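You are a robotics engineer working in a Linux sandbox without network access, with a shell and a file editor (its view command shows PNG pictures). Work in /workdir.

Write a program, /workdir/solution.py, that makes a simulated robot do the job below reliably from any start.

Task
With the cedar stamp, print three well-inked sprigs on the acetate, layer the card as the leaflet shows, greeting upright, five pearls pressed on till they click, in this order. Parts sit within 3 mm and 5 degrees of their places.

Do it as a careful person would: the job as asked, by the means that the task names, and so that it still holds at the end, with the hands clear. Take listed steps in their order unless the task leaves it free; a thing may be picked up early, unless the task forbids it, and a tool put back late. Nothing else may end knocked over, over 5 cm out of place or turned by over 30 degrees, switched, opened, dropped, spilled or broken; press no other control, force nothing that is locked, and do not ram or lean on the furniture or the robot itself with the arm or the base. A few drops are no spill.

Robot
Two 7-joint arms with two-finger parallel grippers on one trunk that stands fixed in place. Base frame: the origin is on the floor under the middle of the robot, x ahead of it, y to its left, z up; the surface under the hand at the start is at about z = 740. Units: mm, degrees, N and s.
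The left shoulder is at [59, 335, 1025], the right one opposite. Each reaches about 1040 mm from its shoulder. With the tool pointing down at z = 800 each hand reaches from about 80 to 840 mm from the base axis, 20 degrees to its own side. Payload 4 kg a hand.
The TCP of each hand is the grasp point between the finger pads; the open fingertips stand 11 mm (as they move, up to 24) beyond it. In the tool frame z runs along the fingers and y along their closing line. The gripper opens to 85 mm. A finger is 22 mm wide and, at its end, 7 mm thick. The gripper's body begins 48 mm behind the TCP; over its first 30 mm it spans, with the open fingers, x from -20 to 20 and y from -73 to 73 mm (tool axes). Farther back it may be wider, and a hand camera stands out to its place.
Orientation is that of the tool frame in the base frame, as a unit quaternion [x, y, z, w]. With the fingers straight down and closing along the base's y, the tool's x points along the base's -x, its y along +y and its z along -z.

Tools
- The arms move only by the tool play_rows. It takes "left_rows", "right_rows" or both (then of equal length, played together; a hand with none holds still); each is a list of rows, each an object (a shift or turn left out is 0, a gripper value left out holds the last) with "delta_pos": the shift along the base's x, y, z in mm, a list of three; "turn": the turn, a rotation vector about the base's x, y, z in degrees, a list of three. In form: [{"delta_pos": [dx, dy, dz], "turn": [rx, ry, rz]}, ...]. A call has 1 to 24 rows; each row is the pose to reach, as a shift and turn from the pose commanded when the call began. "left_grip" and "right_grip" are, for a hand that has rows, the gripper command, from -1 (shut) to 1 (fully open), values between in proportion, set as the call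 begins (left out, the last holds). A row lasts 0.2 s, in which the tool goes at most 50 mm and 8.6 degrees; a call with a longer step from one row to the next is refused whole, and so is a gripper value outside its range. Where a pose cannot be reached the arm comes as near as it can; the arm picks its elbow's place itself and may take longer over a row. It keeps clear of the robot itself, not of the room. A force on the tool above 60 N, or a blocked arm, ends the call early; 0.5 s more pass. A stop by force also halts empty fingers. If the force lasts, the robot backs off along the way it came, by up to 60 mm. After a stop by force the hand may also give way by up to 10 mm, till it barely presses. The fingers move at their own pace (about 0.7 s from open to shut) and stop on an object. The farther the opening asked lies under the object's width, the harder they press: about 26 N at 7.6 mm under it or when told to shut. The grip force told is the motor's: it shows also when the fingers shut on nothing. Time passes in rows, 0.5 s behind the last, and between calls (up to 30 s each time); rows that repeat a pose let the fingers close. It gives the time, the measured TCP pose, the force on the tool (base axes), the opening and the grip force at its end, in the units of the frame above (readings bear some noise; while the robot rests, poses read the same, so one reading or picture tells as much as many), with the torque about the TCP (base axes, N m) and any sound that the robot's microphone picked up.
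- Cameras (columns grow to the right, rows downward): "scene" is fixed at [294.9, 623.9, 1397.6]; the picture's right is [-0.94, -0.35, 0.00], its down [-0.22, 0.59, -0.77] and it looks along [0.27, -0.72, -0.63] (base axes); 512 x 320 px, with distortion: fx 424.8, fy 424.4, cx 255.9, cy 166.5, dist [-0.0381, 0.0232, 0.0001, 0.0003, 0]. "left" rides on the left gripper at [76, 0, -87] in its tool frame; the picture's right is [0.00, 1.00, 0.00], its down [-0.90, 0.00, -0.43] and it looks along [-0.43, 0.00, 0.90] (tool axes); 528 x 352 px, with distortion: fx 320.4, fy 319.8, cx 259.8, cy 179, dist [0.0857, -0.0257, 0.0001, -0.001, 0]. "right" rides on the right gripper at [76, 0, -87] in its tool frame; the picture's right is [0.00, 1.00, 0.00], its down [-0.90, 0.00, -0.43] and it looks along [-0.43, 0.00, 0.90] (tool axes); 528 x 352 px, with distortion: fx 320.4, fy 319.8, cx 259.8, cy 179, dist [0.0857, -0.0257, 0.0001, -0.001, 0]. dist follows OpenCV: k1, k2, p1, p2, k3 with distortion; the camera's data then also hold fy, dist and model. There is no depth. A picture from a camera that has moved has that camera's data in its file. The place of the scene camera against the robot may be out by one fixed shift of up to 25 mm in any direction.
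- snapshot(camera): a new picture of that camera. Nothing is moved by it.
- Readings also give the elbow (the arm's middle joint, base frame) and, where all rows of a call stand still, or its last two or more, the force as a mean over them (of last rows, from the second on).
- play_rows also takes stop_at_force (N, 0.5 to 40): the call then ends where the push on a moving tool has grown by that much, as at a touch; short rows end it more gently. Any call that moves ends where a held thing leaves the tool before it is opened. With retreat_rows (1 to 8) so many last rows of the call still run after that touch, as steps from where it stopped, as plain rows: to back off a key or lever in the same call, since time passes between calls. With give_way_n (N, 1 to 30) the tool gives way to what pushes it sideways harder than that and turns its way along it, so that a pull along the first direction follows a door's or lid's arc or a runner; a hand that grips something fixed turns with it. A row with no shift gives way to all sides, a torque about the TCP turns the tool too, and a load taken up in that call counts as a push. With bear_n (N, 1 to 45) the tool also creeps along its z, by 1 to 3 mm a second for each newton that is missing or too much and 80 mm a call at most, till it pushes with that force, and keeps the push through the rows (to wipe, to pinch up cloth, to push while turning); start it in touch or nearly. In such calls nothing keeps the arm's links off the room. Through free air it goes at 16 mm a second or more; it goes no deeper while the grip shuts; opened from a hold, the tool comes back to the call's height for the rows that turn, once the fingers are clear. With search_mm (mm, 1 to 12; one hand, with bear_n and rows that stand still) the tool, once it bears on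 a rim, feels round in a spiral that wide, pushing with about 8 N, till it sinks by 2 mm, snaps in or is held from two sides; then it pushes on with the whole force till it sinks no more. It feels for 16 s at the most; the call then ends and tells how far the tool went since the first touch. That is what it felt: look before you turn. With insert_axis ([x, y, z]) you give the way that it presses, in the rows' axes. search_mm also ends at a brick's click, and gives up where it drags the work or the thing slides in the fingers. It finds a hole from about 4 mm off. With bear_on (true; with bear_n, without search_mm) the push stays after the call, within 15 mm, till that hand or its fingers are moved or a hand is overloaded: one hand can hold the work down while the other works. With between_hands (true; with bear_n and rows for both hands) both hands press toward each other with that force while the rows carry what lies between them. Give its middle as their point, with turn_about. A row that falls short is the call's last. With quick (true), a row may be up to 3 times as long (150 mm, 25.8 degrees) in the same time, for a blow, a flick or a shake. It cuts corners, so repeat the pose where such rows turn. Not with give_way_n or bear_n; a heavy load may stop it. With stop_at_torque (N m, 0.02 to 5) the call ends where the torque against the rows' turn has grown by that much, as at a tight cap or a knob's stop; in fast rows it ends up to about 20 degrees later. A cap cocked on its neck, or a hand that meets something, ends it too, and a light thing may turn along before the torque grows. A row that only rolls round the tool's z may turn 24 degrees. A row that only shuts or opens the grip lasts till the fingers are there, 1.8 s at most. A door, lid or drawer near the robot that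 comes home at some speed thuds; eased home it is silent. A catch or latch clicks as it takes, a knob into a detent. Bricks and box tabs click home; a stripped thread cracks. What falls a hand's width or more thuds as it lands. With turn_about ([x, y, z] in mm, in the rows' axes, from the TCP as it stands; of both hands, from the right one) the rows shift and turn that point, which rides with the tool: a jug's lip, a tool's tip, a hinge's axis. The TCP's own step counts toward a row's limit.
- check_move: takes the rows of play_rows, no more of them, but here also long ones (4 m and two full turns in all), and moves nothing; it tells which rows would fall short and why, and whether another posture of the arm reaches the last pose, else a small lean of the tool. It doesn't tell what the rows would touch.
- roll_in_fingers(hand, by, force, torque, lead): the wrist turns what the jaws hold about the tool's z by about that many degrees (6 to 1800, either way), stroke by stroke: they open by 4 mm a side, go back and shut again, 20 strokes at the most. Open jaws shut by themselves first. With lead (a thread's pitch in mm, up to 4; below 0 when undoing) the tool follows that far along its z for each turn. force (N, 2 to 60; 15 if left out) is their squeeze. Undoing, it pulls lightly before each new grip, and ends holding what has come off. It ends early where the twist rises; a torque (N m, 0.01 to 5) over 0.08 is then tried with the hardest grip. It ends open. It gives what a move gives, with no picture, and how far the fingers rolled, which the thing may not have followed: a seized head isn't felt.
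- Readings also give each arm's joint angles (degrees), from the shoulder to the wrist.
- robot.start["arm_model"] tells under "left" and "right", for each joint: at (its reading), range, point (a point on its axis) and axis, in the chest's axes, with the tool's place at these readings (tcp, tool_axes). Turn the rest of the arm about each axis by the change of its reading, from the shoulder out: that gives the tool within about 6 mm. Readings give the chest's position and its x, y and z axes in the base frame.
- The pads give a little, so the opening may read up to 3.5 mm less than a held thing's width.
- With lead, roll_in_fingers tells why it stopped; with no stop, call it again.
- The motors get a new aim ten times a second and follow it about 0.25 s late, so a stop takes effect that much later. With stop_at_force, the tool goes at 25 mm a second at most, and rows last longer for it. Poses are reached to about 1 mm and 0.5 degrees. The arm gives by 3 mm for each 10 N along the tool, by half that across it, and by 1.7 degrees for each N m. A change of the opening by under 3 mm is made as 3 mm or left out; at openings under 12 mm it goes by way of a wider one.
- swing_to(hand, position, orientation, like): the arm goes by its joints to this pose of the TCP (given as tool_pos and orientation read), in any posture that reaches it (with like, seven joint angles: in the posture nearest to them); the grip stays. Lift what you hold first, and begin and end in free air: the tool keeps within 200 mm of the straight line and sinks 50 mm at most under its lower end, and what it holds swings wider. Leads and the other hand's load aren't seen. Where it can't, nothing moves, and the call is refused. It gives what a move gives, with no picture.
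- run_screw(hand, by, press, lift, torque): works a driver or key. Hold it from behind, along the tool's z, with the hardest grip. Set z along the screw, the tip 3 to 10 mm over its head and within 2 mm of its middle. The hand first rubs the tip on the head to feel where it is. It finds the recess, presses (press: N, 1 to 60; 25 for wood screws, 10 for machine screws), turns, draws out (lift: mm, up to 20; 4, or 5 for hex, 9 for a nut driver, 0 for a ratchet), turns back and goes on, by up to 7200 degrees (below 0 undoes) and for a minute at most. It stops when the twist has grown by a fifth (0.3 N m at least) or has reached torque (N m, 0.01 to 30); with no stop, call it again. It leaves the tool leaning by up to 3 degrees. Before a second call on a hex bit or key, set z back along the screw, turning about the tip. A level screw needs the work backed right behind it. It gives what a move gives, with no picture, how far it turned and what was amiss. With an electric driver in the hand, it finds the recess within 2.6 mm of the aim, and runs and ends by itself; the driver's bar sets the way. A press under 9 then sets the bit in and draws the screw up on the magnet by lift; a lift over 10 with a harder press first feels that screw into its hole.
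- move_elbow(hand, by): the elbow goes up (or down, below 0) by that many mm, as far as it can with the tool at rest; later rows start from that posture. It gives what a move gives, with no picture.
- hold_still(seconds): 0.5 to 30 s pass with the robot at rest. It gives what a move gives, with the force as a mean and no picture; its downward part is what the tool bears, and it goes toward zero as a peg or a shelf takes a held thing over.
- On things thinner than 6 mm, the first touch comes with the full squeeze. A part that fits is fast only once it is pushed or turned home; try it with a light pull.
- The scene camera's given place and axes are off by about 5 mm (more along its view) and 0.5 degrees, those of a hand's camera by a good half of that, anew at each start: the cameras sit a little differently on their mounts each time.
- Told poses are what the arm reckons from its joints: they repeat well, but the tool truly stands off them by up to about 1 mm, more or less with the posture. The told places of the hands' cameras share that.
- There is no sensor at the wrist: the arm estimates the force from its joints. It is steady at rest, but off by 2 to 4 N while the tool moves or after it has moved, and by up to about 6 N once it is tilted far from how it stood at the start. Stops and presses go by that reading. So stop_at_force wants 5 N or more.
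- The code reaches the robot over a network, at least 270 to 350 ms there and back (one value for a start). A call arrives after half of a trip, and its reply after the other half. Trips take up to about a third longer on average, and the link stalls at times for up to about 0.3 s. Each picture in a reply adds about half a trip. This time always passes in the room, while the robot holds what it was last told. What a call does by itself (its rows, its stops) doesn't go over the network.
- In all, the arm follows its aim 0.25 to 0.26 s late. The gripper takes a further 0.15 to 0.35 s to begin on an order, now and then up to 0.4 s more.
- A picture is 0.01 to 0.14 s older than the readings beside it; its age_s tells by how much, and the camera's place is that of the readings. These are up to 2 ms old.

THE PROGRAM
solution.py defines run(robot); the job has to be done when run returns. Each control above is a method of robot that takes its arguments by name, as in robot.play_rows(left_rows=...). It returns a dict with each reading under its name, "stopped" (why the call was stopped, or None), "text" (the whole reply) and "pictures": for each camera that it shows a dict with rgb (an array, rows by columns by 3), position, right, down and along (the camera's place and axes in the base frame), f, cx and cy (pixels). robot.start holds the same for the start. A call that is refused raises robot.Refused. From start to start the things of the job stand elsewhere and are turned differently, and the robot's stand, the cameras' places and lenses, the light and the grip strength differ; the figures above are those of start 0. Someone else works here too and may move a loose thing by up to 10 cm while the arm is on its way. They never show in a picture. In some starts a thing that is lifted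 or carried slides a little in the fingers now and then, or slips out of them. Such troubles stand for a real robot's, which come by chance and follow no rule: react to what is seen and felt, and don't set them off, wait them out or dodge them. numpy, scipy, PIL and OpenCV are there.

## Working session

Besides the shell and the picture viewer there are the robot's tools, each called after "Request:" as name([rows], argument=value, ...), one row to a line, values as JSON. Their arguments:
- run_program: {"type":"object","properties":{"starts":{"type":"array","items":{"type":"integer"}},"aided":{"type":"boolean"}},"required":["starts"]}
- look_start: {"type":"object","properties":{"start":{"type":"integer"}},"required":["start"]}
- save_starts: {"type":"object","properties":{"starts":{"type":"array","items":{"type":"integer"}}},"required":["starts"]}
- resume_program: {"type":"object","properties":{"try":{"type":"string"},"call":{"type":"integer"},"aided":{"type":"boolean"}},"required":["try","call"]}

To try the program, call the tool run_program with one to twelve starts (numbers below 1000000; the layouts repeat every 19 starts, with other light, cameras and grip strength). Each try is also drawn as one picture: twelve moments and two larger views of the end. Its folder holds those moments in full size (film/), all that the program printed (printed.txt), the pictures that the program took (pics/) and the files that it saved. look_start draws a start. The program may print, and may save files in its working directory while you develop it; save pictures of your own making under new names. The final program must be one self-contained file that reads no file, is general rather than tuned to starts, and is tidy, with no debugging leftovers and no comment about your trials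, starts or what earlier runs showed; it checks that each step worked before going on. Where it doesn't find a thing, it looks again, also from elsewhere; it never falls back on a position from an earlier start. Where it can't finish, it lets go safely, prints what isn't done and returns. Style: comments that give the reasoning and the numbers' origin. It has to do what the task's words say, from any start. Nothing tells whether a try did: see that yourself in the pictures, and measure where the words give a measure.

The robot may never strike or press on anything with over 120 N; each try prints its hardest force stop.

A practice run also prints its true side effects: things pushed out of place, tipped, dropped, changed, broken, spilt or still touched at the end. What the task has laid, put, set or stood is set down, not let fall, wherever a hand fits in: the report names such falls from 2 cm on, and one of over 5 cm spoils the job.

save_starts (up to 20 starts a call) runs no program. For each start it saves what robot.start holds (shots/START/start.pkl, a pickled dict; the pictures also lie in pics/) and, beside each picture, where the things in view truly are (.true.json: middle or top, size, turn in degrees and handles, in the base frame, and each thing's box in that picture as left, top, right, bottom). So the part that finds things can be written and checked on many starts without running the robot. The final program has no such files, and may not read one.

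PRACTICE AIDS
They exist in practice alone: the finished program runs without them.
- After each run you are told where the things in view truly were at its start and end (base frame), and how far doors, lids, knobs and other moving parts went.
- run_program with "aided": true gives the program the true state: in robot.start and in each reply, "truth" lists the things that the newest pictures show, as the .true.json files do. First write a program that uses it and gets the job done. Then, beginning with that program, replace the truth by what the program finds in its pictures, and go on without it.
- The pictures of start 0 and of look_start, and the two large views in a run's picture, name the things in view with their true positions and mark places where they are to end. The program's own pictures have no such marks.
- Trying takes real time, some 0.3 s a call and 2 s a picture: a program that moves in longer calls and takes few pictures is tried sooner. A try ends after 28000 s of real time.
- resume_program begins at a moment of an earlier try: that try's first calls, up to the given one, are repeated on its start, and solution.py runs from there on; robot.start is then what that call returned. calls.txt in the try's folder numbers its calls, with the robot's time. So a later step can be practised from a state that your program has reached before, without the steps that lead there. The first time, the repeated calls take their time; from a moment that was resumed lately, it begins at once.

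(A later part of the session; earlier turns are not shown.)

```bash
cd /workdir; sed -n 115,215p src/c.py; cat src/d.py
```

```text
        ray = (middle - eye) / norm(middle - eye)
        crown = UP - ray[2] * ray + 1e-6
        crown /= norm(crown)
        return np.concatenate([post_outline(-PEARL_HIGH * UP, PEARL_RADIUS - 0.2, PEARL_HIGH - PEARL_RADIUS, eye),
                               arc_outline(middle, PEARL_RADIUS, crown, np.cross(ray, crown), 85, 18)])


def holes_at(x):
    return (x, 56), (x, -56)


CARD = Card("card back", 67.5, 67.5, CARD_THICK, PAPER, 90)
GREEN_BAND = Slab("green band", 15, 67.5, 5, GREEN, 360, holes_at(3.5))
RED_BAND = Slab("red band", 21, 67.5, 5, RED, 360, holes_at(-9.5))
WINDOW = Slab("acetate window", 67.5, 67.5, 9, WHITE, 90, tuple(PEGS), 47.25)
GOLD_FRAME = Slab("gold frame", 67.5, 67.5, 4, GOLD, 90, tuple(PEGS), 47.25)
HOLLY = Slab("holly band", 11.5, 67.5, 4, WHITE, 180, holes_at(0), squash=0.7,
             marks=((0, 25, 3, 8, 1, -0.15), (0, -25, 3, 8, 1, -0.15)))  # two green leaves
GREETING = Slab("greeting band", 11.5, 67.5, 4, WHITE, 360, holes_at(0),
                marks=((-1, 47, 2, 1, 0, -0.2), (-2, 0, 4, 37, 1, 0.04)))  # dark tree on the left, red words
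BLANK = Slab("blank band", 11.5, 67.5, 4, WHITE, 180, holes_at(0))  # either of these two, face down
STAMP = Slab("stamp", 20, 18, 23.7, (), 360)
PAD = Slab("ink pad", 34, 48, 5, DARK, 180)  # the tin, which is its outline; the felt stands on that
PEARL = Pearl("pearl", PEARL_RADIUS, PEARL_RADIUS, PEARL_HIGH, RED, 1)
# A toppled pearl, dome towards -x, in a level frame on top of the middle of its flank.
ON_ITS_SIDE = pose(-3, 0, -PEARL_RADIUS, pitch=-90) @ pose(z=PEARL_RADIUS)


@dataclass(eq=False)
class Thing:
    shape: Slab
    frame: np.ndarray     # where it was last seen
    known: bool = False
    fallen: bool = False  # it may lean, or lie on top of something
    home: np.ndarray = None  # where it was first taken from

    @property
    def toppled(self):
        return tilt_of(self.frame) > 60

    @property
    def footing(self):
        """Its pose, but for a toppled pearl the level frame on its flank."""
        return self.frame @ inv(ON_ITS_SIDE) if self.toppled else self.frame


# ---------------------------------------------------------------- fitting

def crest(before, at, after):
    """Where a parabola through three samples peaks, from the middle one."""
    return np.clip((after - before) / (2 * (2 * at - before - after) + 1e-9), -0.5, 0.5)


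def find_edges(picture, frame, shape, reach):
    """Where the picture has edges within reach mm of a shape's outline.

    Returns the outline's points, their edge pixels, the edges' normals, and how many
    samples were in view. Of several edges, the one with the thing's own colour just
    inside it wins, which tells a top face's rim from its side's foot and its shadow.
    """
    eye = carry(inv(frame), picture.eye[:3, 3])
    outline = shape.outline(eye)
    if shape.holes:  # the upper side of a leaning layer is lit like its top, so the far rim is what shows
        lit = (outline[:, 1] @ frame[2, :3] > 0.35) & (((eye - outline[:, 0]) * outline[:, 1]).sum(1) > 0)
        outline[lit, 0, 2] -= shape.thick
    points, outward, tangent = carry(frame, outline[:, 0]), *np.moveaxis(outline[:, 1:] @ frame[:3, :3].T, 1, 0)
    pixels, inner = picture.project(points), picture.project(points - 2 * outward)
    normals = (picture.project(points + 0.1 * tangent) - pixels)[:, ::-1] * [1, -1]
    normals *= (np.sign((normals * (pixels - inner)).sum(1)) / (norm(normals, axis=1) + 1e-9))[:, None]
    width = max(2.0, reach * picture.focal[0] / norm(frame[:3, 3] - picture.eye[:3, 3]))
    steps = np.arange(-int(2 * width) - 6, int(2 * width) + 7) / 2
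    tracks = pixels[:, None] + steps[:, None] * normals[:, None]
    clear = picture.at(picture.clear, tracks) > 0
    seen = clear[:, abs(steps) <= 2].all(1)
    if seen.sum() < 10:
        return outline[:0, 0], pixels[:0], normals[:0], 0
    tracks, clear, normals = tracks[seen], clear[seen], normals[seen]
    behind = np.roll(picture.colours_at(tracks)[0], 5, axis=1)
    if reach > 2 and shape.rim_colour:
        alike = likeness(behind, shape.rim_colour)
    else:  # close to the truth, the thing's colour can be read on the spot
        own = median_filter(picture.colours_at(inner[seen])[0], (11, 1), mode="nearest")
        alike = np.exp(-0.5 * (((behind - own[:, None]) / [0.35, 0.15, 0.15]) ** 2).sum(2))
    rgb = picture.at(picture.rgb, tracks)
    slope = norm(gaussian_filter1d(rgb, 1.2, 1, order=1), axis=2) / (rgb.mean((1, 2))[:, None] + 30)
    peak = (slope >= np.roll(slope, 1, 1)) & (slope > np.roll(slope, -1, 1)) & (slope > 0.012)  # over the grain
    score = peak * clear * (abs(steps) <= width) * np.sqrt(slope) * np.exp(-0.5 * (steps / width) ** 2) * (0.03 + alike)
    rows, best = np.arange(len(score)), score.argmax(1).clip(1, len(steps) - 2)
    between = crest(*(slope[rows, best + k] for k in (-1, 0, 1))) / 2
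    found = score[rows, best] > 0
    hits = tracks[rows, best] + between[:, None] * normals
    return outline[seen, 0][found], hits[found], normals[found], int(seen.sum())


def edge_misfit(picture, frame, edges, eye=None):
    points, hits, normals, _ = edges
    return ((picture.project(carry(frame, points), eye) - hits) * normals).sum(1)


@dataclass
class Fit:


# ---------------------------------------------------------------- arms

FLIP = pose(pitch=180)  # from a hand's frame to the tool's, and back
TOUCH = 6               # N; the force reading is off by up to 4 N while the arm moves
REACH = 722             # shoulder to wrist; upper arm and forearm make 735 mm
TWISTS = 15, 325        # the last joint's range of 350 degrees, less what the elbow's posture takes
LEANS = -30, 55         # about the closing line; further, the camera or the wrist nears the table
ROLL = 30               # across that line; further, the fingers' links near the table


class Arm:
    def __init__(self, robot, name):
        self.robot, self.name, self.side = robot, name, 1 if name == "left" else -1
        model = robot.start["arm_model"][name]
        self.shoulder = np.add(robot.start["chest position"], model["point"][1])
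        self.hand_length = norm(np.subtract(model["tcp"], model["point"][5]))
        self.held = None   # the thing in the fingers
        self.hold = None   # its pose in the hand's frame
        self.heard = ""
        self.read(robot.start)
        self.camera = Camera(robot.start["pictures"][name], self.pose)

    def read(self, reply):
        tool = pose(*reply[self.name + "_tool_pos"])
        tool[:3, :3] = Rotation.from_quat(reply[self.name + "_orientation"]).as_matrix()
        self.pose = tool @ FLIP
        self.opening = reply[self.name + "_grip_width"]
        self.squeeze = reply[self.name + "_finger_force"]
        self.heard += str(reply.get("heard") or "")

    def look(self):
        data = self.robot.snapshot(camera=self.name)["pictures"][self.name]
        return Picture(data, self.camera, self.pose[:3, 3], self.opening)

    def posture(self, frames):
        """For hand poses: how far the wrist is from the shoulder, its bearing from there,
        and how far the last joint is wound up."""
        wrist = frames[..., :3, 3] + self.hand_length * frames[..., :3, 2] - self.shoulder
        bearing = np.degrees(np.arctan2(wrist[..., 1], wrist[..., 0]))
        # The yaw that is left once the hand is swung upright by the shortest way.
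        yaw = np.degrees(np.arctan2(frames[..., 1, 0] - frames[..., 0, 1], frames[..., 0, 0] + frames[..., 1, 1]))
        return norm(wrist, axis=-1), bearing, (self.side * (yaw - bearing) + 10) % 360 - 10

    def strain(self, frames):
        """A cost for hand poses: 0 well within the arm's range, infinite outside it."""
        reach, _, twist = self.posture(frames)
        slack = np.minimum(twist - TWISTS[0], TWISTS[1] - twist)
        cost = np.maximum(reach - 690, 0) / 20 + np.maximum(25 - slack, 0) / 25
        lean, roll = np.degrees(np.arcsin([-frames[..., 2, 0], abs(frames[..., 2, 1])]))
        able = (reach <= REACH) & (slack >= 0) & (LEANS[0] <= lean) & (lean <= LEANS[1]) & (roll <= ROLL)
        return np.where(able, cost + (roll / 7) ** 2, np.inf)

    def coordinates(self, frame):
        """Place, lean about the base's x and y, and yaw. On a straight line between two sets of
        these the wrist goes straight as well, and the last joint never passes its stop."""
        _, bearing, twist = self.posture(frame)
        axis = np.cross(UP, frame[:3, 2])
        lean = axis / (norm(axis) + 1e-12) * tilt_of(frame)
        return np.r_[frame[:3, 3], lean[:2], bearing + self.side * twist]

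    def play(self, frames, opening=None, guard=None):
        """Goes through poses, one a row. Returns whether it got to the last without a touch."""
        rows = [{"delta_pos": (frame[:3, 3] - self.pose[:3, 3]).tolist(),
                 "turn": to_vector(frame @ inv(self.pose))[3:].tolist()} for frame in frames]
        order = {self.name + "_rows": rows}
        if opening is not None:
            order[self.name + "_grip"] = float(np.clip(opening / 42.5 - 1, -1, 1))
        if guard:
            order["stop_at_force"] = guard
        return self.run(order)

    def run(self, order):
        reply = self.robot.play_rows(**order)
        self.read(reply)
        if self.held and self.squeeze < 3:  # sliding or falling? The fingers need a second to tell.
            self.read(self.robot.hold_still(seconds=1))
        if self.held and (self.opening < 4 or self.squeeze < 3):
            thing = self.held
            thing.known, thing.fallen = False, True
            self.let_go()
            raise Dropped(f"the {thing.shape.name} slipped out of the fingers")
        return not reply["stopped"]

    def move(self, target, pace=35, opening=None, guard=None):
        """Goes straight to a pose, pace mm a row. Returns False if it met something or fell short."""
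        while True:
            start = self.coordinates(self.pose)
            way = self.coordinates(target) - start
            count = int(np.ceil(max(norm(way[:3]) / pace, norm(way[3:]) / 7.5, 1)))
            rows = min(count, 22)  # keeps a call's turn under 180 degrees
            stations = start + np.outer(np.arange(1, rows + 1) / count, way)
            frames = [from_vector([*station[:5], 0]) @ pose(yaw=station[5]) for station in stations]
            if not self.play(frames, opening, guard) or gap(self.pose, frames[-1])[0] > 12:
                return False
            if rows == count:
                return True

    def travel(self, target, height, opening=None):
        """Up to a height of the TCP, across, and down."""
        def go(station, opening):
            if not self.move(station, opening=opening):
                raise Trouble(f"the {self.name} arm cannot get to {np.round(station[:3, 3])}")

        if height - self.pose[2, 3] > 2:
            go(shifted(self.pose, z=height - self.pose[2, 3]), None)
        if height - target[2, 3] > 2:
            go(shifted(target, z=height - target[2, 3]), opening)
        go(target, opening)

    def rise(self, by, pace=15):
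        """Goes up, as far as it can. Under load the arm has given way, and falls short by that at first."""
        target = shifted(self.pose, z=by)
        self.move(target, pace)
        if target[2, 3] - self.pose[2, 3] > 3:
            self.move(target, pace)

    def lower(self, target, pace=1.0, guard=TOUCH):
        """A slow, guarded move. The stop comes 0.25 s late, so 1 mm a row adds about 4 N."""
        return self.move(target, pace, guard=guard)

    def settle(self, target, points=((0, 0, 0),), tolerance=0.45):
        """Corrects until points of the hand's frame are over their places at a target pose.
        Returns False if it met something.

        The joints stick and then jump by up to 1 mm, so a small error is ordered only in part.
        """
        for _ in range(6):
            error = carry(target, points) - carry(self.pose, points)
            if norm(error[:, :2], axis=1).max() < tolerance and abs(error[:, 2]).max() < 1.2:
                break
            step = to_vector(inv(self.pose) @ target)
            if not self.lower(self.pose @ from_vector(step * (0.6 if abs(error).max() < 1.5 else 1)), 3):
                return False
        return True

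    def grip(self, opening):
        self.play([self.pose], opening)

    def take(self, width, share):
        """Grips with a share of the full strength. The squeeze sets in 1 mm under a thing's
        width, and is full 9 mm further."""
        self.grip(width - 1 - 9 * share if share < 1 else 0)
        return -2 < self.opening - width < 4 and self.squeeze > 3

    def let_go(self, clearance=9):
        thing, self.held = self.held, None
        thing.frame = self.pose @ self.hold
        self.grip(max(self.opening, thing.shape.width) + clearance)

    def bear(self, force, seconds):
        self.run({self.name + "_rows": [{}] * int(seconds / 0.2), "bear_n": force})

    def rest_pose(self):
        return pose(450, self.side * 410, 1000, self.side * 90)

    def unfold(self):
        """Takes the elbow-up posture for which the ranges above hold."""
        target = shifted(self.rest_pose(), 30, -self.side * 80, 20) @ FLIP
        self.read(self.robot.swing_to(hand=self.name, position=target[:3, 3].tolist(), like=[0, 20, 0, 85, 0, 75, 90],
                                      orientation=Rotation.from_matrix(target[:3, :3]).as_quat().tolist()))

    def park(self):
        if self.side * self.pose[1, 3] < 300 or self.pose[2, 3] < 950:
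            if self.pose[2, 3] < 840:
                self.move(shifted(self.pose, z=845 - self.pose[2, 3]))
            self.move(self.rest_pose(), 45)
```

```bash
cd /workdir; sed -n 1,420p src/e.py
```

```text
# ---------------------------------------------------------------- the job

# From the leaflet, bottom layer first: x on the card, and the height of the underside.
LAYERS = [(GREEN_BAND, 52.5, 0), (RED_BAND, -46.5, 0), (WINDOW, 0, 5), (GOLD_FRAME, 0, 14),
          (HOLLY, 56, 18), (GREETING, -56, 18)]
PINS = PEGS[:2] + [(56, 0)] + PEGS[2:]  # the third is the holly's own
# The leaflet draws the sprigs at (25, +-26), turned by 127 degrees, and at (-9, 0). There the
# stamp's block would land on the window's rim; these are the nearest places that leave it
# 2 mm, and that keep the prints as far apart as drawn.
SPRIGS = [(23, 21.3, -106), (-13, 0, 0), (23, -21.3, 106)]
FILM, FELT = 1, 10                      # the film's top over the window's underside; the felt's over the tin
BOARD = 0, 0, 175, 310                  # a box round the card's middle: x, y, half x, half y
# Such boxes and their heights for what is fixed on the board: the wall along its far edge,
# the pairs of rails that the layers lie on, and the blocks of the card's nest.
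FIXTURES = [(172, 0, 5, 310, 24)]
FIXTURES += [(x, y + side * 35, half, 3, RAIL_HIGH) for side in (-1, 1)
             for x, y, half in ((122, 0, 14), (-125, 0, 14), (118, -200, 18), (40, -200, 23), (-80, -200, 70))]
FIXTURES += [(a * x, b * y, half_x, half_y, CARD_THICK) for a in (-1, 1) for b in (-1, 1)
             for x, y, half_x, half_y in ((72, 40, 4, 10), (40, 72, 10, 4))]
FINGER = (0, 7), (6, 12), (20, 15), (34, 15)  # a finger's thickness at heights over its tip
HOVER = 55                              # from this far over a grip the camera sees the whole thing
BLOCKED = 30                            # a plan's cost for a finger that has no room; more than all else
MEETING = pose(470, 0, 1000, pitch=40)  # for a hand-over: there neither wrist is near its stop
LAYER_SQUEEZE = 15                      # N; the holly band begins to buckle at about 24
# Where else to try when a hole misses its peg: rings round the aim, finer than the play.
RETRIES = [(0, 0)] * 2 + [(radius * np.cos(angle), radius * np.sin(angle))
                          for radius, count in ((0.7, 4), (1.4, 8)) for angle in np.arange(count) * 2 * np.pi / count]
# A pearl finds its pin from 1 mm off, so these tries lie on a honeycomb of 1.2 mm. It is seen
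# aslant, so most of its error lies along the hand's x, which is tried first.
PEARL_RETRIES = sorted(((1.2 * i + 0.6 * (j % 2), 1.05 * j) for i in range(-3, 4) for j in range(-2, 3)),
                       key=lambda aside: np.hypot(aside[0], 1.6 * aside[1]))[:25]


@dataclass
class Plan:
    cost: float
    arm: Arm = None
    grip: np.ndarray = None   # the hand's pose in the thing's frame
    span: float = None        # the thing's width between the fingers
    opening: float = None     # of the fingers on their way down
    goals: list = None        # the poses that the thing is to be taken to


def grips_on(shape, makeshift):
    """Yields (x, y, yaw, width, cost) for the ways to take a shape from above. A makeshift
    grip, far off the middle, will do for moving a layer but not for threading it."""
    if shape is PEARL:
        for aside, yaw in itertools.product((0, -4, 4) if makeshift else (0,), range(0, 360, 15)):
            x, y, _ = carry(pose(yaw=yaw), (aside, 0, 0))  # the pads are wider than it, which tells beside a wall
            yield x, y, yaw, shape.width, abs(aside) / 2
    elif shape is STAMP:
        for yaw in (0, 180):
            yield 0, 0, yaw, 2 * shape.half_y, 0
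            yield 0, 0, yaw + 90, 2 * shape.half_x, 1
    else:  # across a band, or across one of a frame's four rims; at the middle it hangs level
        middle = (shape.half_x + shape.window) / 2 if shape.window else 0
        alongs = (0, -9, 9, -20, 20, -32, 32, -50, 50, -62, 62)[:3 if not makeshift else 7 if shape.window else None]
        for rim, along, yaw in itertools.product(range(4 if shape.window else 1), alongs, (-90, 90)):
            x, y, _ = carry(pose(yaw=90 * rim), (middle, along, 0))
            yield x, y, yaw + 90 * rim, shape.width, (along / 16) ** 2 + rim % 2 / 2


@functools.cache
def leaning_grips(shape, tilt, makeshift):
    """All hand poses on a shape that lies at a tilt, with their spans and costs.

    The far row is out of reach with the fingers straight down, so the hand may lean. A lean
    about the closing line keeps the pads flat on the thing. A roll is a makeshift, for a layer
    that leans on something: the pads then hold it by two opposite edges.
    """
    toppled, rough = tilt > 60, makeshift and shape.holes
    # The tips over the underside: clear of the window's rim when printing, of the top bands
    # under a pearl, and of the film. Other layers are covered over their whole edge.
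    lift = 0.5 if toppled else {STAMP: 12, PEARL: 2, WINDOW: 2.3}.get(shape, -0.5)
    rolls = range(-tilt, tilt + 1, 5) if rough else (0,)
    leans = range(-40, 41, 8) if rough else range(-24, 25, 4)
    grips, spans, costs = [], [], []
    for (x, y, yaw, width, cost), lean, roll in itertools.product(grips_on(shape, makeshift), leans, rolls):
        if toppled and yaw % 180:  # a toppled pearl is taken by its flanks
            continue
        sine, cosine = abs(np.sin(np.radians(roll))), np.cos(np.radians(roll))
        span, depth = width * cosine + shape.thick * sine, (width * sine + shape.thick * cosine) / 2 - lift
        if lift > 0 or rough:  # it is the tips' lowest corner that is to be there
            depth -= 9 * abs(np.sin(np.radians(lean)))
        grip = pose(x, y, -shape.thick / 2, yaw, 0, roll) @ pose(z=-depth, pitch=lean) @ pose(z=tip_length(span))
        grips.append(inv(ON_ITS_SIDE) @ grip if toppled else grip)
        spans.append(span)
        costs.append(cost + abs(lean) / 12 + (min(abs(lean), 28) / 14) ** 2 + np.sqrt(abs(roll)))
    return np.array(grips), np.array(spans), np.array(costs)


@functools.cache
def pushing_poses():
    """Hand poses, and their costs, that put the shut fingers' leading corner 1.2 mm over the
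    origin, to push along x. The hand leans forwards only, so that this corner is the lowest."""
    ways = list(itertools.product((0, -4, 4, -8, 8), range(0, 25, 4), (0, 180)))
    return (np.array([pose(0, y, 1.2, 0, lean) @ pose(-9, 0, tip_length(0), yaw) for y, lean, yaw in ways]),
            np.array([abs(y) / 4 + lean / 8 for y, lean, _ in ways]))


def finger_points(hands, openings):
    """For each hand pose, points through both fingers; too close for a peg to pass between."""
    x, side, out, up = np.array([(x, side, share * thick, height) for x in np.linspace(-10, 10, 5) for side in (-1, 1)
                                 for share in (0, 0.5, 1) for height, thick in FINGER]).T
    openings = np.reshape(openings, (-1, 1))
    points = np.stack(np.broadcast_arrays(x, side * (openings / 2 + out), up - tip_length(openings)), -1)
    return points @ hands[:, :3, :3].transpose(0, 2, 1) + hands[:, None, :3, 3]


def any_turn(frame, after=np.eye(4)):
    """Choices of goals for a pearl, whose turn does not matter."""
    return [[frame @ pose(yaw=yaw) @ after] for yaw in range(0, 360, 15)]


class Job:
    def __init__(self, robot):
        self.arms, self.refused = [Arm(robot, "left"), Arm(robot, "right")], robot.Refused
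        self.card = Thing(CARD, pose(620, 0, 740 + BOARD_THICK + CARD_THICK))  # only where to look first
        self.board = shifted(self.card.frame, z=-CARD_THICK)  # its top, under the card's nest
        self.things = [self.card]
        self.strength = None  # the hardest squeeze, known from the first grip on the stamp
        self.snags = []       # where fingertips have come down on something
        self.label = None     # the picture on the held stamp
        self.first_hold = None
        self.to_do = ["the sprigs"] + [f"the {shape.name}" for shape, *_ in LAYERS] + ["the pearls"]

    def run(self):
        self.get_bearings()
        self.print_sprigs()
        self.done()
        seats = {}
        for shape, x, level in LAYERS:
            seats[shape] = self.lay(shape, x, level)
            self.done()
        self.set_pearls(seats[HOLLY])
        self.done()

    def done(self):
        print("done:", self.to_do.pop(0))

    # ---- looking

    def over_board(self, height):
        return self.board[2, 3] + height

    def floor(self, points, others=()):
        """The height, under points, of the table, the board and these things on them."""
        heights = self.over_board(np.where(in_box(carry(inv(self.board), points), *BOARD), 0, -BOARD_THICK))
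        for other in others:
            local, top = carry(inv(levelled(other.footing)), points), other.footing[2, 3]
            if other.shape is WINDOW:
                heights = np.maximum(heights, (top - WINDOW.thick + FILM) * in_box(local, 0, 0, 50, 50))
            heights = np.maximum(heights, (top + FELT * (other.shape is PAD)) * other.shape.face(local))
        return heights

    def others(self, thing):
        return [other for other in self.things if other.known and other is not thing]

    def spare_place(self, thing):
        """Where to lay a thing down for a better grip. Once the window is on the card, the board
        is flat and free where that lay; before, there is only the thing's own place, if any."""
        window = self.thing(WINDOW)
        if f"the {WINDOW.name}" in self.to_do:
            return thing.home
        return levelled(window.home, self.floor(window.home[:3, 3]) + thing.shape.thick)

    def thing(self, shape):
        return next(thing for thing in self.things if thing.shape is shape)

    def pearls(self):
        return [thing for thing in self.things if thing.shape is PEARL]

    def take_over(self, arm):
        """One arm works at a time; the other waits at its side."""
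        for other in self.arms:
            if other is not arm:
                other.park()

    def view_from(self, arm, station):
        self.take_over(arm)
        arm.travel(station, self.over_board(100), 85)
        return arm.look()

    def get_bearings(self):
        for arm in self.arms:
            arm.unfold()
        views = []
        for arm in self.arms:  # two pictures of each half of the table
            pair = [self.view_from(arm, pose(620, arm.side * 200, 980, arm.side * 90)),
                    self.view_from(arm, pose(640, arm.side * 150, 980, 180, 10))]
            arm.camera.learn_wood(pair)
            views += pair
        if not any(self.spot(self.card, picture) for picture in views[::-1]):
            self.search(self.card)
        for arm in self.arms[::-1]:
            self.calibrate_on_card(arm)
        for shape in [STAMP, PAD] + [layer[0] for layer in LAYERS] + [PEARL] * len(PINS):
            thing = Thing(shape, self.board)
            self.things.append(thing)
            if not any(self.spot(thing, picture) for picture in views):
                with contextlib.suppress(Trouble):  # it may come into view once others are gone
                    self.search(thing)

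    def calibrate_on_card(self, arm):
        """The cameras sit up to 6 mm off their told places. Four views of the pegs give that
        error, a touch gives the card's height, and the pictures give its printed notes."""
        for height in (100, 115):
            pictures, fits = [], []
            self.board = levelled(self.card.frame, self.over_board(0))
            for yaw in (270, 180, 90, 30):
                picture = self.view_from(arm, self.board @ pose(z=CARD_THICK + height, yaw=arm.side * yaw) @ pose(8))
                for fit in itertools.islice(recognise(picture, self.card, self.floor), 1):
                    pictures.append(picture)
                    fits.append(fit)
            if len(fits) < 3:
                self.search(self.card)
                continue
            over = levelled(fits[-1].frame) @ pose(z=tip_length(0), yaw=arm.side * 90)
            arm.move(shifted(over, z=45), opening=0)
            arm.move(shifted(over, z=11))
            if arm.lower(shifted(over, z=-11)):
                raise Trouble("the card is not where it was seen")
            top = arm.pose[2, 3] - tip_length(0)
            arm.rise(70, 25)
            card = calibrate(pictures, fits, top)
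            if card.match > 0.75:
                self.card.frame, self.board = card.frame, shifted(card.frame, z=-CARD_THICK)
                frames = [fit_outline([picture], CARD, card.frame, [1, 1, 1, 0.1, 0.1, 1], (2, 1.5, 1)).frame
                          for picture in pictures]
                arm.camera.notes = Pattern.learn(pictures, frames, 58, 62, 11)
                return
        raise Trouble(f"the {arm.name} camera cannot make out the card's pegs")

    def spot(self, thing, picture, seen=0.6):
        """Updates a thing's pose from a picture; False if the picture does not show it."""
        unmoved = thing.known and not thing.toppled and refine([picture], thing.shape, thing.frame, seen, thing.fallen)
        floor = functools.partial(self.floor, others=self.others(thing) if thing.fallen else ())
        fits = [unmoved] if unmoved else recognise(picture, thing, floor, seen)
        fits = (fit for fit in fits if self.may_be(thing, picture, fit))
        if thing.shape is PEARL:  # they are all alike
            fits = sorted(fits, key=lambda fit: gap(fit.frame, thing.frame)[0])
        for fit in fits:
            thing.frame, thing.known = fit.frame, True
            if thing.fallen and thing.shape.holes:  # one picture tells its distance poorly, but the floor limits that
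                feet = carry(fit.frame, corners(thing.shape.half_x, thing.shape.half_y, -thing.shape.thick))
                thing.frame = picture.at_height(fit.frame, fit.frame[2, 3] + max(0, *(self.floor(feet) - feet[:, 2])))
            return True
        return False

    def may_be(self, thing, picture, fit):
        """It must not be another of its kind, nor drawn on the leaflet, which stands from 40 mm
        behind the board. A blank band, or a poor likeness of a pearl, counts only near where one fell."""
        others = [other.frame for other in self.others(thing) if other.shape is thing.shape]
        vague = thing.shape is BLANK or thing.shape is PEARL and fit.match < 0.72
        return (all(gap(picture.at_height(fit.frame, other[2, 3]), other)[0] > 14 for other in others)
                and (thing is self.card or (inv(self.board) @ fit.frame)[0, 3] < BOARD[2] + 40)
                and not (vague and gap(fit.frame, thing.frame)[0] > 150))

    def look_closer(self, thing, pictures):
        """One picture leaves a thing's height unsure by 4 mm; two from different heights tell it."""
        if thing.shape.holes:
            fit = fit_outline(pictures, thing.shape, thing.frame, [4, 4, 5, 4, 4, 2], (3, 1.5, 1, 1))
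            fit = fit if fit.match > 0.65 else None
        else:
            fit = refine(pictures if thing.fallen else pictures[-1:], thing.shape, thing.frame, 0.2, thing.fallen)
        thing.known = bool(fit)
        if fit:
            thing.frame = levelled(fit.frame) if tilt_of(fit.frame) < 1.5 else fit.frame
        return thing.known

    def search(self, thing):
        """Looks along the table, first near where a thing was last, then from the other side."""
        thing.known = False
        x, middle, z = self.board[:3, 3] + (0, 0, 180)
        for turn in (90, 270):
            for y in sorted(middle + np.arange(-440, 441, 110), key=lambda y: abs(y - thing.frame[1, 3])):
                arm = self.arms[int(y < 0)]
                station = pose(x, y, z, arm.side * turn)
                if np.isfinite(arm.strain(station)) and self.spot(thing, self.view_from(arm, station)):
                    return
        raise Lost(f"the {thing.shape.name} is nowhere to be seen")

    def view_of(self, thing):
        """A close picture from right over a thing, which is measured in it."""
        for _ in range(3):
            stations = [(arm, shifted(pose(yaw=arm.side * yaw), *thing.frame[:3, 3] + 75 * UP))
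                        for arm in self.arms for yaw in (90, 180)]
            arm, station = min(stations, key=lambda choice: choice[0].posture(choice[1])[0])
            expected, picture = thing.frame, self.view_from(arm, station)
            if not self.spot(thing, picture, 0.45):
                self.search(thing)
            elif gap(expected, thing.frame)[0] < 15:
                return picture
        raise Trouble(f"the {thing.shape.name} cannot be seen from close by")

    def track_card(self, picture):
        """The card has 1 mm of play in its nest, so its notes are read anew before each step."""
        fit = picture.camera.notes.fit([picture], levelled(self.card.frame), [2, 2, 1, 0.1, 0.1, 1])
        if fit.seen > 0.06:
            self.card.frame = fit.frame
        return fit.seen > 0.06

    def measure_hold(self, arm, picture):
        """Updates the held thing's pose in the hand; False if it cannot be made out."""
        shape, fits = arm.held.shape, []
        # The pads leave it free to slide along x and z and to turn about y.
        middle = pose(z=3 - tip_length(arm.opening))
        for x, z, pitch in itertools.product((0, -6, 6), (0, -5), (0, -7, 7, -15, 15)):
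            guess = picture.hand @ middle @ pose(x, 0, z, 0, pitch) @ inv(middle) @ arm.hold
            if shape is STAMP:
                fit = self.label.fit([picture], guess, [3, 1, 3, 1, 3, 2])
            elif shape is PEARL:
                fit = fit_outline([picture], shape, guess, [2, 2, 0.7, 0.3, 0.3, 0.1], (3, 1.5, 1))
            else:  # one picture tells its height worse than the two before the grip did
                fit = fit_outline([picture], replace(shape, half_x=shape.half_x - shape.squash / 2), guess,
                                  [4, 3, 0.3, 2, 3, 3], (4, 2, 1, 1), inv(arm.hold) @ middle)
            if fit.seen > 0.2 and fit.match > 0.6:  # a slide has to be borne out clearly
                fits.append((fit.match - 0.15 * bool(x or z or pitch), fit.frame))
                if fits[-1][0] > 0.7:
                    break
        if fits:
            arm.hold = inv(picture.hand) @ max(fits, key=lambda scored: scored[0])[1]
        return bool(fits)

    # ---- taking and putting down

    def plan(self, thing, choices, makeshift=False):
        """The best arm and grip for a thing. Each choice is a list of poses to take it to."""
        grips, spans, costs = leaning_grips(thing.shape, 5 * round(tilt_of(thing.frame) / 5), makeshift)
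        frame = thing.frame if tilt_of(thing.frame) > 4 else levelled(thing.frame)
        hands = frame @ grips
        # A roll must bring the hand nearer to upright, or one tip would stay above the edge.
        costs = np.where(abs(hands[:, 2, 1]) < abs(grips[:, :2, 1] @ frame[2, :2]) + 0.02, costs, np.inf)
        # The fingers come down 6 mm off its sides, or 2.5 mm where there is no room for that.
        openings, skyline = np.array([spans + 12, spans + 5]), self.skyline(thing)
        crowding = np.array([self.crowding(skyline, hands, opening) + rank for rank, opening in enumerate(openings)])
        best = Plan(np.inf)
        for arm in self.arms:
            taking = costs + crowding.min(0) + np.maximum(arm.strain(hands), arm.strain(shifted(hands, z=HOVER)))
            for goals in choices:
                total = taking + sum(arm.strain(shifted(goal @ grips, z=25)) for goal in goals)
                if thing.shape is PEARL and not thing.toppled:  # with the camera over the card, to read its notes
                    eyes = goals[0] @ grips @ arm.camera.on_hand
                    total = total + norm(eyes[:, :2, 3] - self.card.frame[:2, 3], axis=1) / 60
                k = total.argmin()
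                if total[k] < best.cost:
                    best = Plan(total[k], arm, grips[k], spans[k], openings[crowding[:, k].argmin(), k], goals)
        return best

    def skyline(self, thing):
        """Returns a function that gives the height of all but this thing under points near it."""
        half, middle = 180, thing.frame[:3, 3]
        points = grid(half, half, 1) + middle
        on_board, on_card = carry(inv(self.board), points), carry(inv(self.card.frame), points)
        heights = self.floor(points, self.others(thing))
        for *box, height in FIXTURES:
            heights = np.maximum(heights, self.over_board(height) * in_box(on_board, *box))
        for x, y in PEGS:
            heights[in_box(on_card, x, y, PEG_RADIUS, PEG_RADIUS)] = self.over_board(CARD_THICK + PIN_TOP)
        heights = cv2.dilate(heights, np.ones((4, 4)), anchor=(1, 1))  # 1.5 mm to spare

        def under(places):
            cells = (places - middle + half).astype(int).clip(0, 2 * half)
            return heights[cells[..., 0], cells[..., 1]]

        return under

    def crowding(self, skyline, hands, openings):
        """Costs, by hand pose, for fingers that would come down on something else."""
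        fingers = finger_points(hands, openings)
        under = skyline(fingers)
        # Tips may go a little under a layer that lies on rails, or on the board itself.
        blocked = (fingers[..., 2] < under - 3) & (under > self.over_board(1))
        snagged = sum((norm((fingers - snag)[..., :2], axis=2) < 3).any(1) for snag in self.snags)
        return BLOCKED * (blocked.any(1) + blocked.mean(1)) + 3 * snagged

    def push_clear(self, thing, limit):
        """Pushes a hemmed-in thing by one edge, with shut fingers, to where they fit round it.
        Returns False if it has no free way, or if that would cost more than a limit."""
        shape, skyline = thing.shape, self.skyline(thing)
        sole = carry(thing.frame, grid(shape.half_x - 3, shape.half_y - 3, 1.5, -shape.thick))
        aslant = abs(thing.frame[2, 0]) > 0.3  # a band that lies so is pushed by an end, along its lower edge
        if aslant:
            sole = sole[sole[..., 2] < sole[..., 2].mean()]
        support, bottom = skyline(sole).max(), sole[..., 2].min()
        if abs(bottom - support) > 6:  # it leans on something, or hangs on a peg
            return False
        origin = shifted(thing.frame, z=support - bottom) if aslant else levelled(thing.frame, support + shape.thick)
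        best, (pushers, costs) = Plan(limit), pushing_poses()
        for side, length in itertools.product((1, 3) if aslant else range(4), (25, 55, 85)):
            foot = levelled(origin, support) @ pose(yaw=90 * side) @ pose(-(shape.half_x, shape.half_y)[side % 2] - 6)
            steps = [pose(*(step * foot[:3, 0])) for step in range(0, length + 6, 5)]
            thing.frame = goal = steps[-2] @ origin
            highest = max(skyline(carry(step, sole)).max() for step in steps)
            if highest > support or self.floor(goal[:3, 3]) < min(support, self.over_board(0)):
                continue
            pushing = (costs + self.plan(thing, [[goal]], True).cost + length / 40
                       + np.max([self.crowding(skyline, step @ foot @ pushers, 0) for step in steps], 0))
            for arm in self.arms:
                total = pushing + arm.strain(shifted(foot @ pushers, z=HOVER)) + arm.strain(steps[-1] @ foot @ pushers)
                if total.min() < best.cost:
                    start = foot @ pushers[total.argmin()]
                    best = Plan(total.min(), arm, goals=[start, steps[-1] @ start, goal])
        thing.frame = origin
        if best.arm:
            arm, (start, end, thing.frame) = best.arm, best.goals
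            self.take_over(arm)
            arm.travel(shifted(start, z=30), self.over_board(80), 0)
            arm.lower(start, 1.5)
            arm.settle(start, tolerance=1.5)
            arm.lower(end, 3, 12)
            arm.rise(HOVER)
        return bool(best.arm)

    def flatten(self, band, plan):
        """A band that is propped against pegs would rear up in a grip. When its upper edge is
        pressed down instead, its foot slides away and it comes to lie flat."""
        arm, shape, slope = plan.arm, band.shape, band.frame[2, 0]
```

```bash
cd /workdir; sed -n 420,830p src/e.py
```

```text
        arm, shape, slope = plan.arm, band.shape, band.frame[2, 0]
        along = carry(plan.grip, (0, 0, -tip_length(plan.span)))[1]  # there no peg is in the way
        edge = carry(band.frame, (np.copysign(shape.half_x, slope), along, -shape.thick / 2))
        touch = shifted(arm.pose, *(edge - carry(arm.pose, (0, 0, -tip_length(0)))))
        arm.move(shifted(touch, z=40), opening=0)
        arm.lower(shifted(touch, z=CARD_THICK - shape.width * abs(slope)), 2)
        arm.rise(HOVER)
        band.known = False

    def pick(self, thing, aims):
        """Takes a thing and lifts it a little. Returns the plan that it went by.

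        aims() gives lists of choices for the thing as it lies. All but the first are detours,
        worth taking only to get round a blocked grip or the end of the arm's reach.
        """
        shape = thing.shape
        for attempt in range(12):
            if not thing.known:
                self.search(thing)
            plans = [self.plan(thing, choices, rank > 0) for rank, choices in enumerate(aims())]
            plan = plans[np.argmin([plan.cost + 8 * rank for rank, plan in enumerate(plans)])]
            if not plan.arm:
                raise Trouble(f"the {shape.name} lies out of reach")
            arm, expected = plan.arm, thing.frame
            self.take_over(arm)
            arm.travel(shifted(expected @ plan.grip, z=HOVER), self.over_board(80), plan.opening)
            pictures = [arm.look()]
            thing.known = self.spot(thing, pictures[0], 0.45)
            if not thing.known or (np.array(gap(expected, thing.frame)) > (10, 25 if thing.toppled else 10)).any():
                continue
            if plan.cost > BLOCKED / 2 and shape is not PEARL and self.push_clear(thing, min(plan.cost, BLOCKED)):
                continue
            if shape.holes and shape is not BLANK and tilt_of(thing.frame) > 35 and attempt < 5:
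                self.flatten(thing, plan)
                continue
            free = arm.lower(shifted(thing.frame @ plan.grip, z=min(shape.thick + 12, 20)), 3)
            if free and self.look_closer(thing, pictures + [arm.look()]) and self.close_on(thing, plan):
                arm.rise(12, 4)
                return plan
            if thing.known:
                tips = [(0, side * (plan.opening / 2 + 4), -tip_length(plan.opening)) for side in (-1, 1)]
                self.snags.extend(carry(thing.frame @ plan.grip, tips))
            arm.rise(HOVER)
        raise Trouble(f"the {shape.name} could not be gripped")

    def close_on(self, thing, plan):
        """The last 18 mm down, and the grip. False if the fingers meet something, or miss."""
        shape, arm, target = thing.shape, plan.arm, thing.frame @ plan.grip
        tips = carry(target, corners(9, plan.span / 2, -tip_length(plan.span)))
        target = shifted(target, z=max(0, *(self.floor(tips) + 0.5 - tips[:, 2])))
        if not arm.settle(shifted(target, z=min(shape.thick + 6, 18)), tolerance=0.8):
            return False
        arm.lower(target, 1.5)
        if arm.pose[2, 3] - target[2, 3] > 2:  # a tip may stand on a rail, but not on the thing
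            return False
        if not arm.take(plan.span, LAYER_SQUEEZE / self.strength if shape.holes else 1):
            arm.grip(plan.opening)
            return False
        arm.held, arm.hold = thing, inv(arm.pose) @ thing.frame
        thing.home = thing.frame if thing.home is None else thing.home
        self.strength = self.strength or arm.squeeze
        return True

    def bring(self, arm, frame, clearance):
        """Carries the held thing to a pose, with its underside that far over the board."""
        target = frame @ inv(arm.hold)
        arm.travel(target, target[2, 3] + self.over_board(clearance) + arm.held.shape.thick - frame[2, 3])

    def put_down(self, arm, frame):
        """Feels for the floor from 14 mm up, as the thing may have slid down in the fingers."""
        thing = arm.held
        self.bring(arm, shifted(frame, z=14), 26 if thing.shape is STAMP else 48)
        arm.lower(shifted(frame @ inv(arm.hold), z=-9))
        arm.let_go(12)
        arm.rise(HOVER)
        thing.frame = frame

    def give_up(self):
        """Sets down whatever is held, right where it is, and takes the hands away."""
        for arm in self.arms:
            with contextlib.suppress(Trouble, self.refused):
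                if arm.held:
                    arm.lower(shifted(arm.pose, z=-70), 2)
                    arm.let_go()
                    arm.rise(HOVER)
            with contextlib.suppress(self.refused):
                arm.park()

    # ---- printing

    def print_sprigs(self):
        places = [pose(x, y, FILM - WINDOW.thick, yaw) for x, y, yaw in SPRIGS]
        for _ in range(2):
            self.stamp_at([place @ pose(z=STAMP.thick) for place in places])
            picture = self.view_of(self.thing(WINDOW))
            places = [place for place in places if not shows_print(picture, self.thing(WINDOW).frame @ place)]
            if not places:
                return
        raise Trouble("the stamp leaves no print")

    def stamp_at(self, places):
        """Inks the stamp afresh for each place on the window, prints there, and puts it back."""
        stamp, window, pad = self.thing(STAMP), self.thing(WINDOW), self.thing(PAD)

        def aims():
            home = [stamp.frame if stamp.home is None else stamp.home]
            sprigs = [] if stamp.fallen else [window.frame @ place for place in places]
            return [[home + sprigs], [home + sprigs[:1]]]

        for _ in range(10):
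            for thing in (window, pad):
                if not thing.known:
                    self.search(thing)
            try:
                arm = self.pick(stamp, aims).arm
                # After a fall it may sit askew in the fingers, so it is first put back.
                if not stamp.fallen and self.learn_label(arm):
                    while places and self.ink(arm, pad) and self.press_sprig(arm, window, places[0]):
                        places.pop(0)
                self.put_down(arm, stamp.home)
                stamp.fallen = False
                if not places:
                    return
            except Dropped as trouble:
                print(trouble)
        raise Trouble("the stamp could not be brought to print")

    def learn_label(self, arm):
        """Measures the stamp in the hand, and keeps its top's picture to notice any sliding."""
        picture = arm.look()
        fit = refine([picture], STAMP, picture.hand @ arm.hold)
        if fit:
            arm.hold = self.first_hold = inv(picture.hand) @ fit.frame
            self.label = Pattern.learn([picture], [fit.frame], 18, 14, 9)
        return bool(fit)

    def aim_stamp(self, arm, thing, place):
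        """Brings the stamp to 6 mm over a pose on a thing, looking there and on the way. Returns
        the hand's pose at contact, or None if the thing is gone or the stamp has slid too far."""
        def contact(height=0):
            return shifted(thing.frame @ place @ inv(arm.hold), z=height)

        for _ in range(4):
            if not np.isfinite(arm.strain(contact())):
                return None
            self.bring(arm, shifted(thing.frame @ place, z=16), 26)
            moved = self.look_past_stamp(arm, thing)
            if moved < 8 and arm.settle(contact(6), tolerance=0.6):
                moved = self.look_past_stamp(arm, thing)
                if moved < 2:
                    return contact()
            if np.isinf(moved):
                return None
        return None

    def look_past_stamp(self, arm, thing):
        """Measures the held stamp and the thing under it. Returns how far that lies from where
        it was taken to be (mm or degrees); infinitely far if either is not as it should be."""
        expected, picture = thing.frame, arm.look()
        if not self.measure_hold(arm, picture) or max(gap(self.first_hold, arm.hold)) > 3.5:
            return np.inf
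        picture.hide(carry(picture.hand @ arm.hold, corners(21, 19, 0, -STAMP.thick)))
        thing.known = self.spot(thing, picture, 0.3)
        return max(gap(expected, thing.frame)) if thing.known else np.inf

    def ink(self, arm, pad):
        """Ink builds up dab by dab; four at 14 N fill the die without blotting it."""
        top = FELT + STAMP.thick
        turns = [pose(z=top, yaw=yaw) for yaw in (0, 90, 180, 270)]
        place = min(turns, key=lambda place: arm.strain(pad.frame @ place @ inv(arm.hold))
                    + abs(arm.coordinates(pad.frame @ place @ inv(arm.hold))[5] - arm.coordinates(arm.pose)[5]) / 180)
        contact = self.aim_stamp(arm, pad, place)
        if contact is None:
            return False
        for along in (-9, -3, 3, 9):
            dab = shifted(contact, *(along * pad.frame[:3, 1]))
            arm.move(shifted(dab, z=5))
            if arm.lower(shifted(dab, z=-9)) or arm.pose[2, 3] - dab[2, 3] > 4:
                pad.known = False
                return False
            arm.bear(min(14, 0.6 * self.strength), 1.6)
            arm.rise(10, 7)
        return True

    def press_sprig(self, arm, window, place):
        """One print: 16 N for 4 s is firm, yet under the 22 N that slide the stamp in the fingers."""
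        for inward in (0, 0.08):
            contact = self.aim_stamp(arm, window, shifted(place, *(-inward * place[:2, 3])))
            if contact is None:
                return False
            arm.settle(shifted(contact, z=6), tolerance=0.6)
            if arm.lower(shifted(contact, z=-9)):
                break
            if arm.pose[2, 3] - contact[2, 3] < 2:  # on the rim, the block would stand 3 mm higher
                arm.bear(min(16, 0.65 * self.strength), 4.8)
                arm.rise(22, 4)
                return True
        window.known = False
        return False

    # ---- layers

    def lay(self, shape, x, level):
        """Puts a layer on its pegs. Returns its pose on the card, as both show in one picture."""
        thing, place = self.thing(shape), pose(x, 0, level + shape.thick)

        def aims():
            spare, tilt = self.spare_place(thing), tilt_of(thing.frame)
            leans = (0, -tilt, tilt) if tilt > 15 else (0,)  # held by two edges, it is let go aslant
            ways = [] if spare is None else itertools.product((0, 180), leans)
            return [[[self.card.frame @ place]], [[spare @ pose(yaw=yaw, pitch=lean)] for yaw, lean in ways]]

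        for _ in range(8):
            try:
                plan = self.pick(thing, aims)
                arm, goal, origin = plan.arm, plan.goals[0], thing.frame
                if gap(goal, self.card.frame @ place)[0] > 20:
                    self.put_down(arm, goal)
                elif not self.thread(arm, x, level):
                    self.put_down(arm, origin)
                else:
                    arm.let_go()
                    if self.is_seated(arm, thing, place):
                        return inv(self.card.frame) @ thing.frame
                    thing.fallen = True
            except Dropped as trouble:
                print(trouble)
            except Lost:
                if not (thing.fallen and shape.marks):
                    raise
                with contextlib.suppress(Dropped):
                    self.turn_over(thing)
        raise Trouble(f"the {shape.name} does not go down on its pegs")

    def turn_over(self, band):
        """A band that has landed face down is held up between the arms. The other hand takes
        it from the other side, a finger's width further along, and lays it down face up."""
        blank = Thing(BLANK, band.frame, fallen=True)
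        giver = self.pick(blank, lambda: [[], [[]]]).arm
        taker = next(arm for arm in self.arms if arm is not giver)
        lean = np.degrees(np.arctan(giver.hold[2, 1] / giver.hold[0, 1]))  # of the band in the fingers
        giver.rise(120, 25)
        giver.travel(MEETING @ pose(yaw=giver.side * 90, pitch=90 + lean), 0)
        face = giver.pose @ giver.hold @ pose(z=-BLANK.thick, pitch=180)
        along = carry(inv(giver.hold), (0, 0, -tip_length(giver.opening)))[1]
        target = MEETING @ pose(yaw=taker.side * 90, pitch=90)
        target[:3, 3] = carry(face, (0, along - np.copysign(36, along), -BLANK.thick / 2))
        # The tips go 10 mm past its middle, which allows for a slant and for both arms' errors.
        target = target @ pose(z=tip_length(BLANK.width) - 10)
        taker.travel(target @ pose(z=60), 0, BLANK.width + 24)
        taker.lower(target, 3)
        if taker.take(giver.opening, LAYER_SQUEEZE / self.strength):
            taker.held, taker.hold = band, inv(taker.pose) @ face
            holder, idle = taker, giver
        else:
            holder, idle = giver, taker
        idle.held = None
        idle.grip(BLANK.width + 24)
        idle.move(idle.pose @ pose(z=60))
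        idle.park()
        gone = self.thing(WINDOW if holder.side > 0 else GOLD_FRAME)  # its place, on that arm's side, is free by now
        hand = levelled(gone.home) @ pose(z=tip_length(BLANK.width) - gone.shape.thick, yaw=holder.side * 90)
        self.put_down(holder, hand @ pose(-holder.hold[0, 3]) @ holder.hold)
        band.frame = (band if holder is taker else blank).frame

    def thread(self, arm, x, level):
        """Lowers the held layer over its pegs. A hole that is more than its play off catches on
        the peg's shoulder; the layer is then lifted, measured again and tried a little aside."""
        shape = arm.held.shape

        def at(z, aside=(0, 0)):
            return self.card.frame @ pose(x + aside[0], aside[1], z + shape.thick)

        def height():
            return (inv(self.card.frame) @ arm.pose @ arm.hold)[2, 3] - shape.thick

        self.bring(arm, at(PIN_TOP + 6), CARD_THICK + PIN_TOP + 8)
        for aside in RETRIES:
            picture = arm.look()
            if not (self.measure_hold(arm, picture) and self.track_card(picture)):
                return False
            to_hand, holes = inv(arm.hold), carry(arm.hold, [(*hole, 0) for hole in shape.holes])
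            arm.settle(at(PIN_TOP + 4, aside) @ to_hand, holes, 1)
            if arm.lower(at(SHOULDER + 2.5, aside) @ to_hand):
                arm.settle(at(SHOULDER + 2.5, aside) @ to_hand, holes)
                arm.lower(at(SHOULDER - 4, aside) @ to_hand, 0.8)
                if height() < SHOULDER - 2 and self.hangs_level(arm):
                    arm.lower(shifted(arm.pose, z=level - 2 - height()))
                    if height() < level + 10:  # a fingertip may land first; the pegs guide the rest
                        return True
            arm.rise(PIN_TOP + 6 - height(), 3)
        return False

    def hangs_level(self, arm):
        """A layer that catches at one end tips in the fingers before the arm feels it."""
        self.measure_hold(arm, arm.look())
        return np.ptp(carry(arm.pose @ arm.hold, [(*hole, 0) for hole in arm.held.shape.holes])[:, 2]) < 2.8

    def is_seated(self, arm, thing, place):
        """Looks twice on the way up. The task allows 3 mm; no corner may be off by more than 2.5."""
        pictures = []
        for _ in range(2):
            arm.rise(HOVER / 2)
            pictures.append(arm.look())
        self.track_card(pictures[-1])
        goal = thing.frame = self.card.frame @ place
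        points = corners(thing.shape.half_x, 56, 0)
        return self.look_closer(thing, pictures) and abs(carry(thing.frame, points) - carry(goal, points)).max() < 2.5

    # ---- pearls

    def set_pearls(self, holly):
        """Presses a pearl onto each peg, and one onto the pin of the holly band, whose pose on the card is given."""
        pearls = self.pearls()
        # The pin that is hardest to reach comes first, and gets the handiest pearl.
        places = [pose(*((x, y) if y else holly[:2, 3]), SHOULDER + PEARL_HIGH)
                  for x, y in sorted(PINS, key=lambda pin: (-pin[0], pin[1]))]
        for place in places:
            choices = any_turn(self.card.frame @ place)
            pearl = min(pearls, key=lambda thing: (not thing.known, self.plan(thing, choices).cost))
            pearls.remove(pearl)
            try:
                self.set_pearl(pearl, place)
            except Trouble as trouble:
                print(trouble)
                self.give_up()
        # A last look, from high enough to leave the hand well clear of the card.
        picture = self.view_from(self.arms[1], self.board @ pose(z=170, yaw=-90))
        missing = sum(colour_share(picture, PEARL, carry(self.card.frame @ place, grid(4, 4, 1, -PEARL_RADIUS))) < 0.4
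                      for place in places)
        if missing:
            raise Trouble(f"{missing} of the pearls are not on")

    def set_pearl(self, pearl, place):
        spare = self.spare_place(pearl)

        def aims():
            if not pearl.toppled:
                return [any_turn(self.card.frame @ place), any_turn(spare)]
            # Let go within 30 degrees of upright, it rights itself. Else it is laid handier first.
            return [any_turn(spare, pose(pitch=-tilt)) for tilt in (15, 30)] + [any_turn(spare, ON_ITS_SIDE)]

        for _ in range(10):
            try:
                plan = self.pick(pearl, aims)
                arm, goal = plan.arm, plan.goals[0]
                if gap(goal, spare)[0] > 20:
                    origin = pearl.frame
                    if self.press_pearl(arm, place @ pose(yaw=yaw_of(goal) - yaw_of(self.card.frame))):
                        arm.let_go()
                        arm.rise(HOVER)
                        pearl.frame = self.card.frame @ place
                        return
                    goal = origin
                self.put_down(arm, goal)
                pearl.known, pearl.fallen = False, True
            except Dropped as trouble:
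                print(trouble)
        raise Trouble("a pearl does not click onto its pin")

    def press_pearl(self, arm, place):
        """A pearl slides freely over its pin and clicks at 6 to 10 N. Off centre it stands on
        the pin's tip, 8 mm higher; it is then tried a little aside."""
        rise = PIN_TOP - SHOULDER

        def hand_at(height, aside=(0, 0)):
            hand = self.card.frame @ pose(z=height) @ place @ inv(arm.hold)
            return shifted(hand, *carry(pose(yaw=yaw_of(hand)), (*aside, 0)))

        self.bring(arm, self.card.frame @ pose(z=rise + 12) @ place, 48)
        for aside in PEARL_RETRIES:
            if abs(arm.opening - PEARL.width) > 1.2:  # it has slid down to its dome, or sits askew
                return False
            picture = arm.look()
            self.measure_hold(arm, picture)
            self.track_card(picture)
            arm.settle(hand_at(rise + 6, aside), [arm.hold[:3, 3]])
            arm.heard = ""
            arm.lower(hand_at(-2, aside), 0.8)
            height = arm.pose[2, 3] - hand_at(0)[2, 3]
            if height < rise / 2 and self.clicks(arm):
                return True
            arm.rise(hand_at(rise + 8)[2, 3] - arm.pose[2, 3], 4)
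            if not rise / 2 <= height <= rise + 2.5:  # it is not held as it was thought to be
                return False
        return False

    @staticmethod
    def clicks(arm):
        """Presses ever harder until the pearl is heard to snap on; the arm gives 0.5 mm for each N."""
        for force in (13, 19, 26):
            arm.lower(shifted(arm.pose, z=-force * 0.8), force / 22, force)
            if "snap" in arm.heard or "click" in arm.heard:
                return True
        return False


def run(robot):
    job = Job(robot)
    try:
        job.run()
    except (Trouble, robot.Refused) as trouble:
        print(f"{trouble}; not done: {', '.join(job.to_do)}")
        job.give_up()
```

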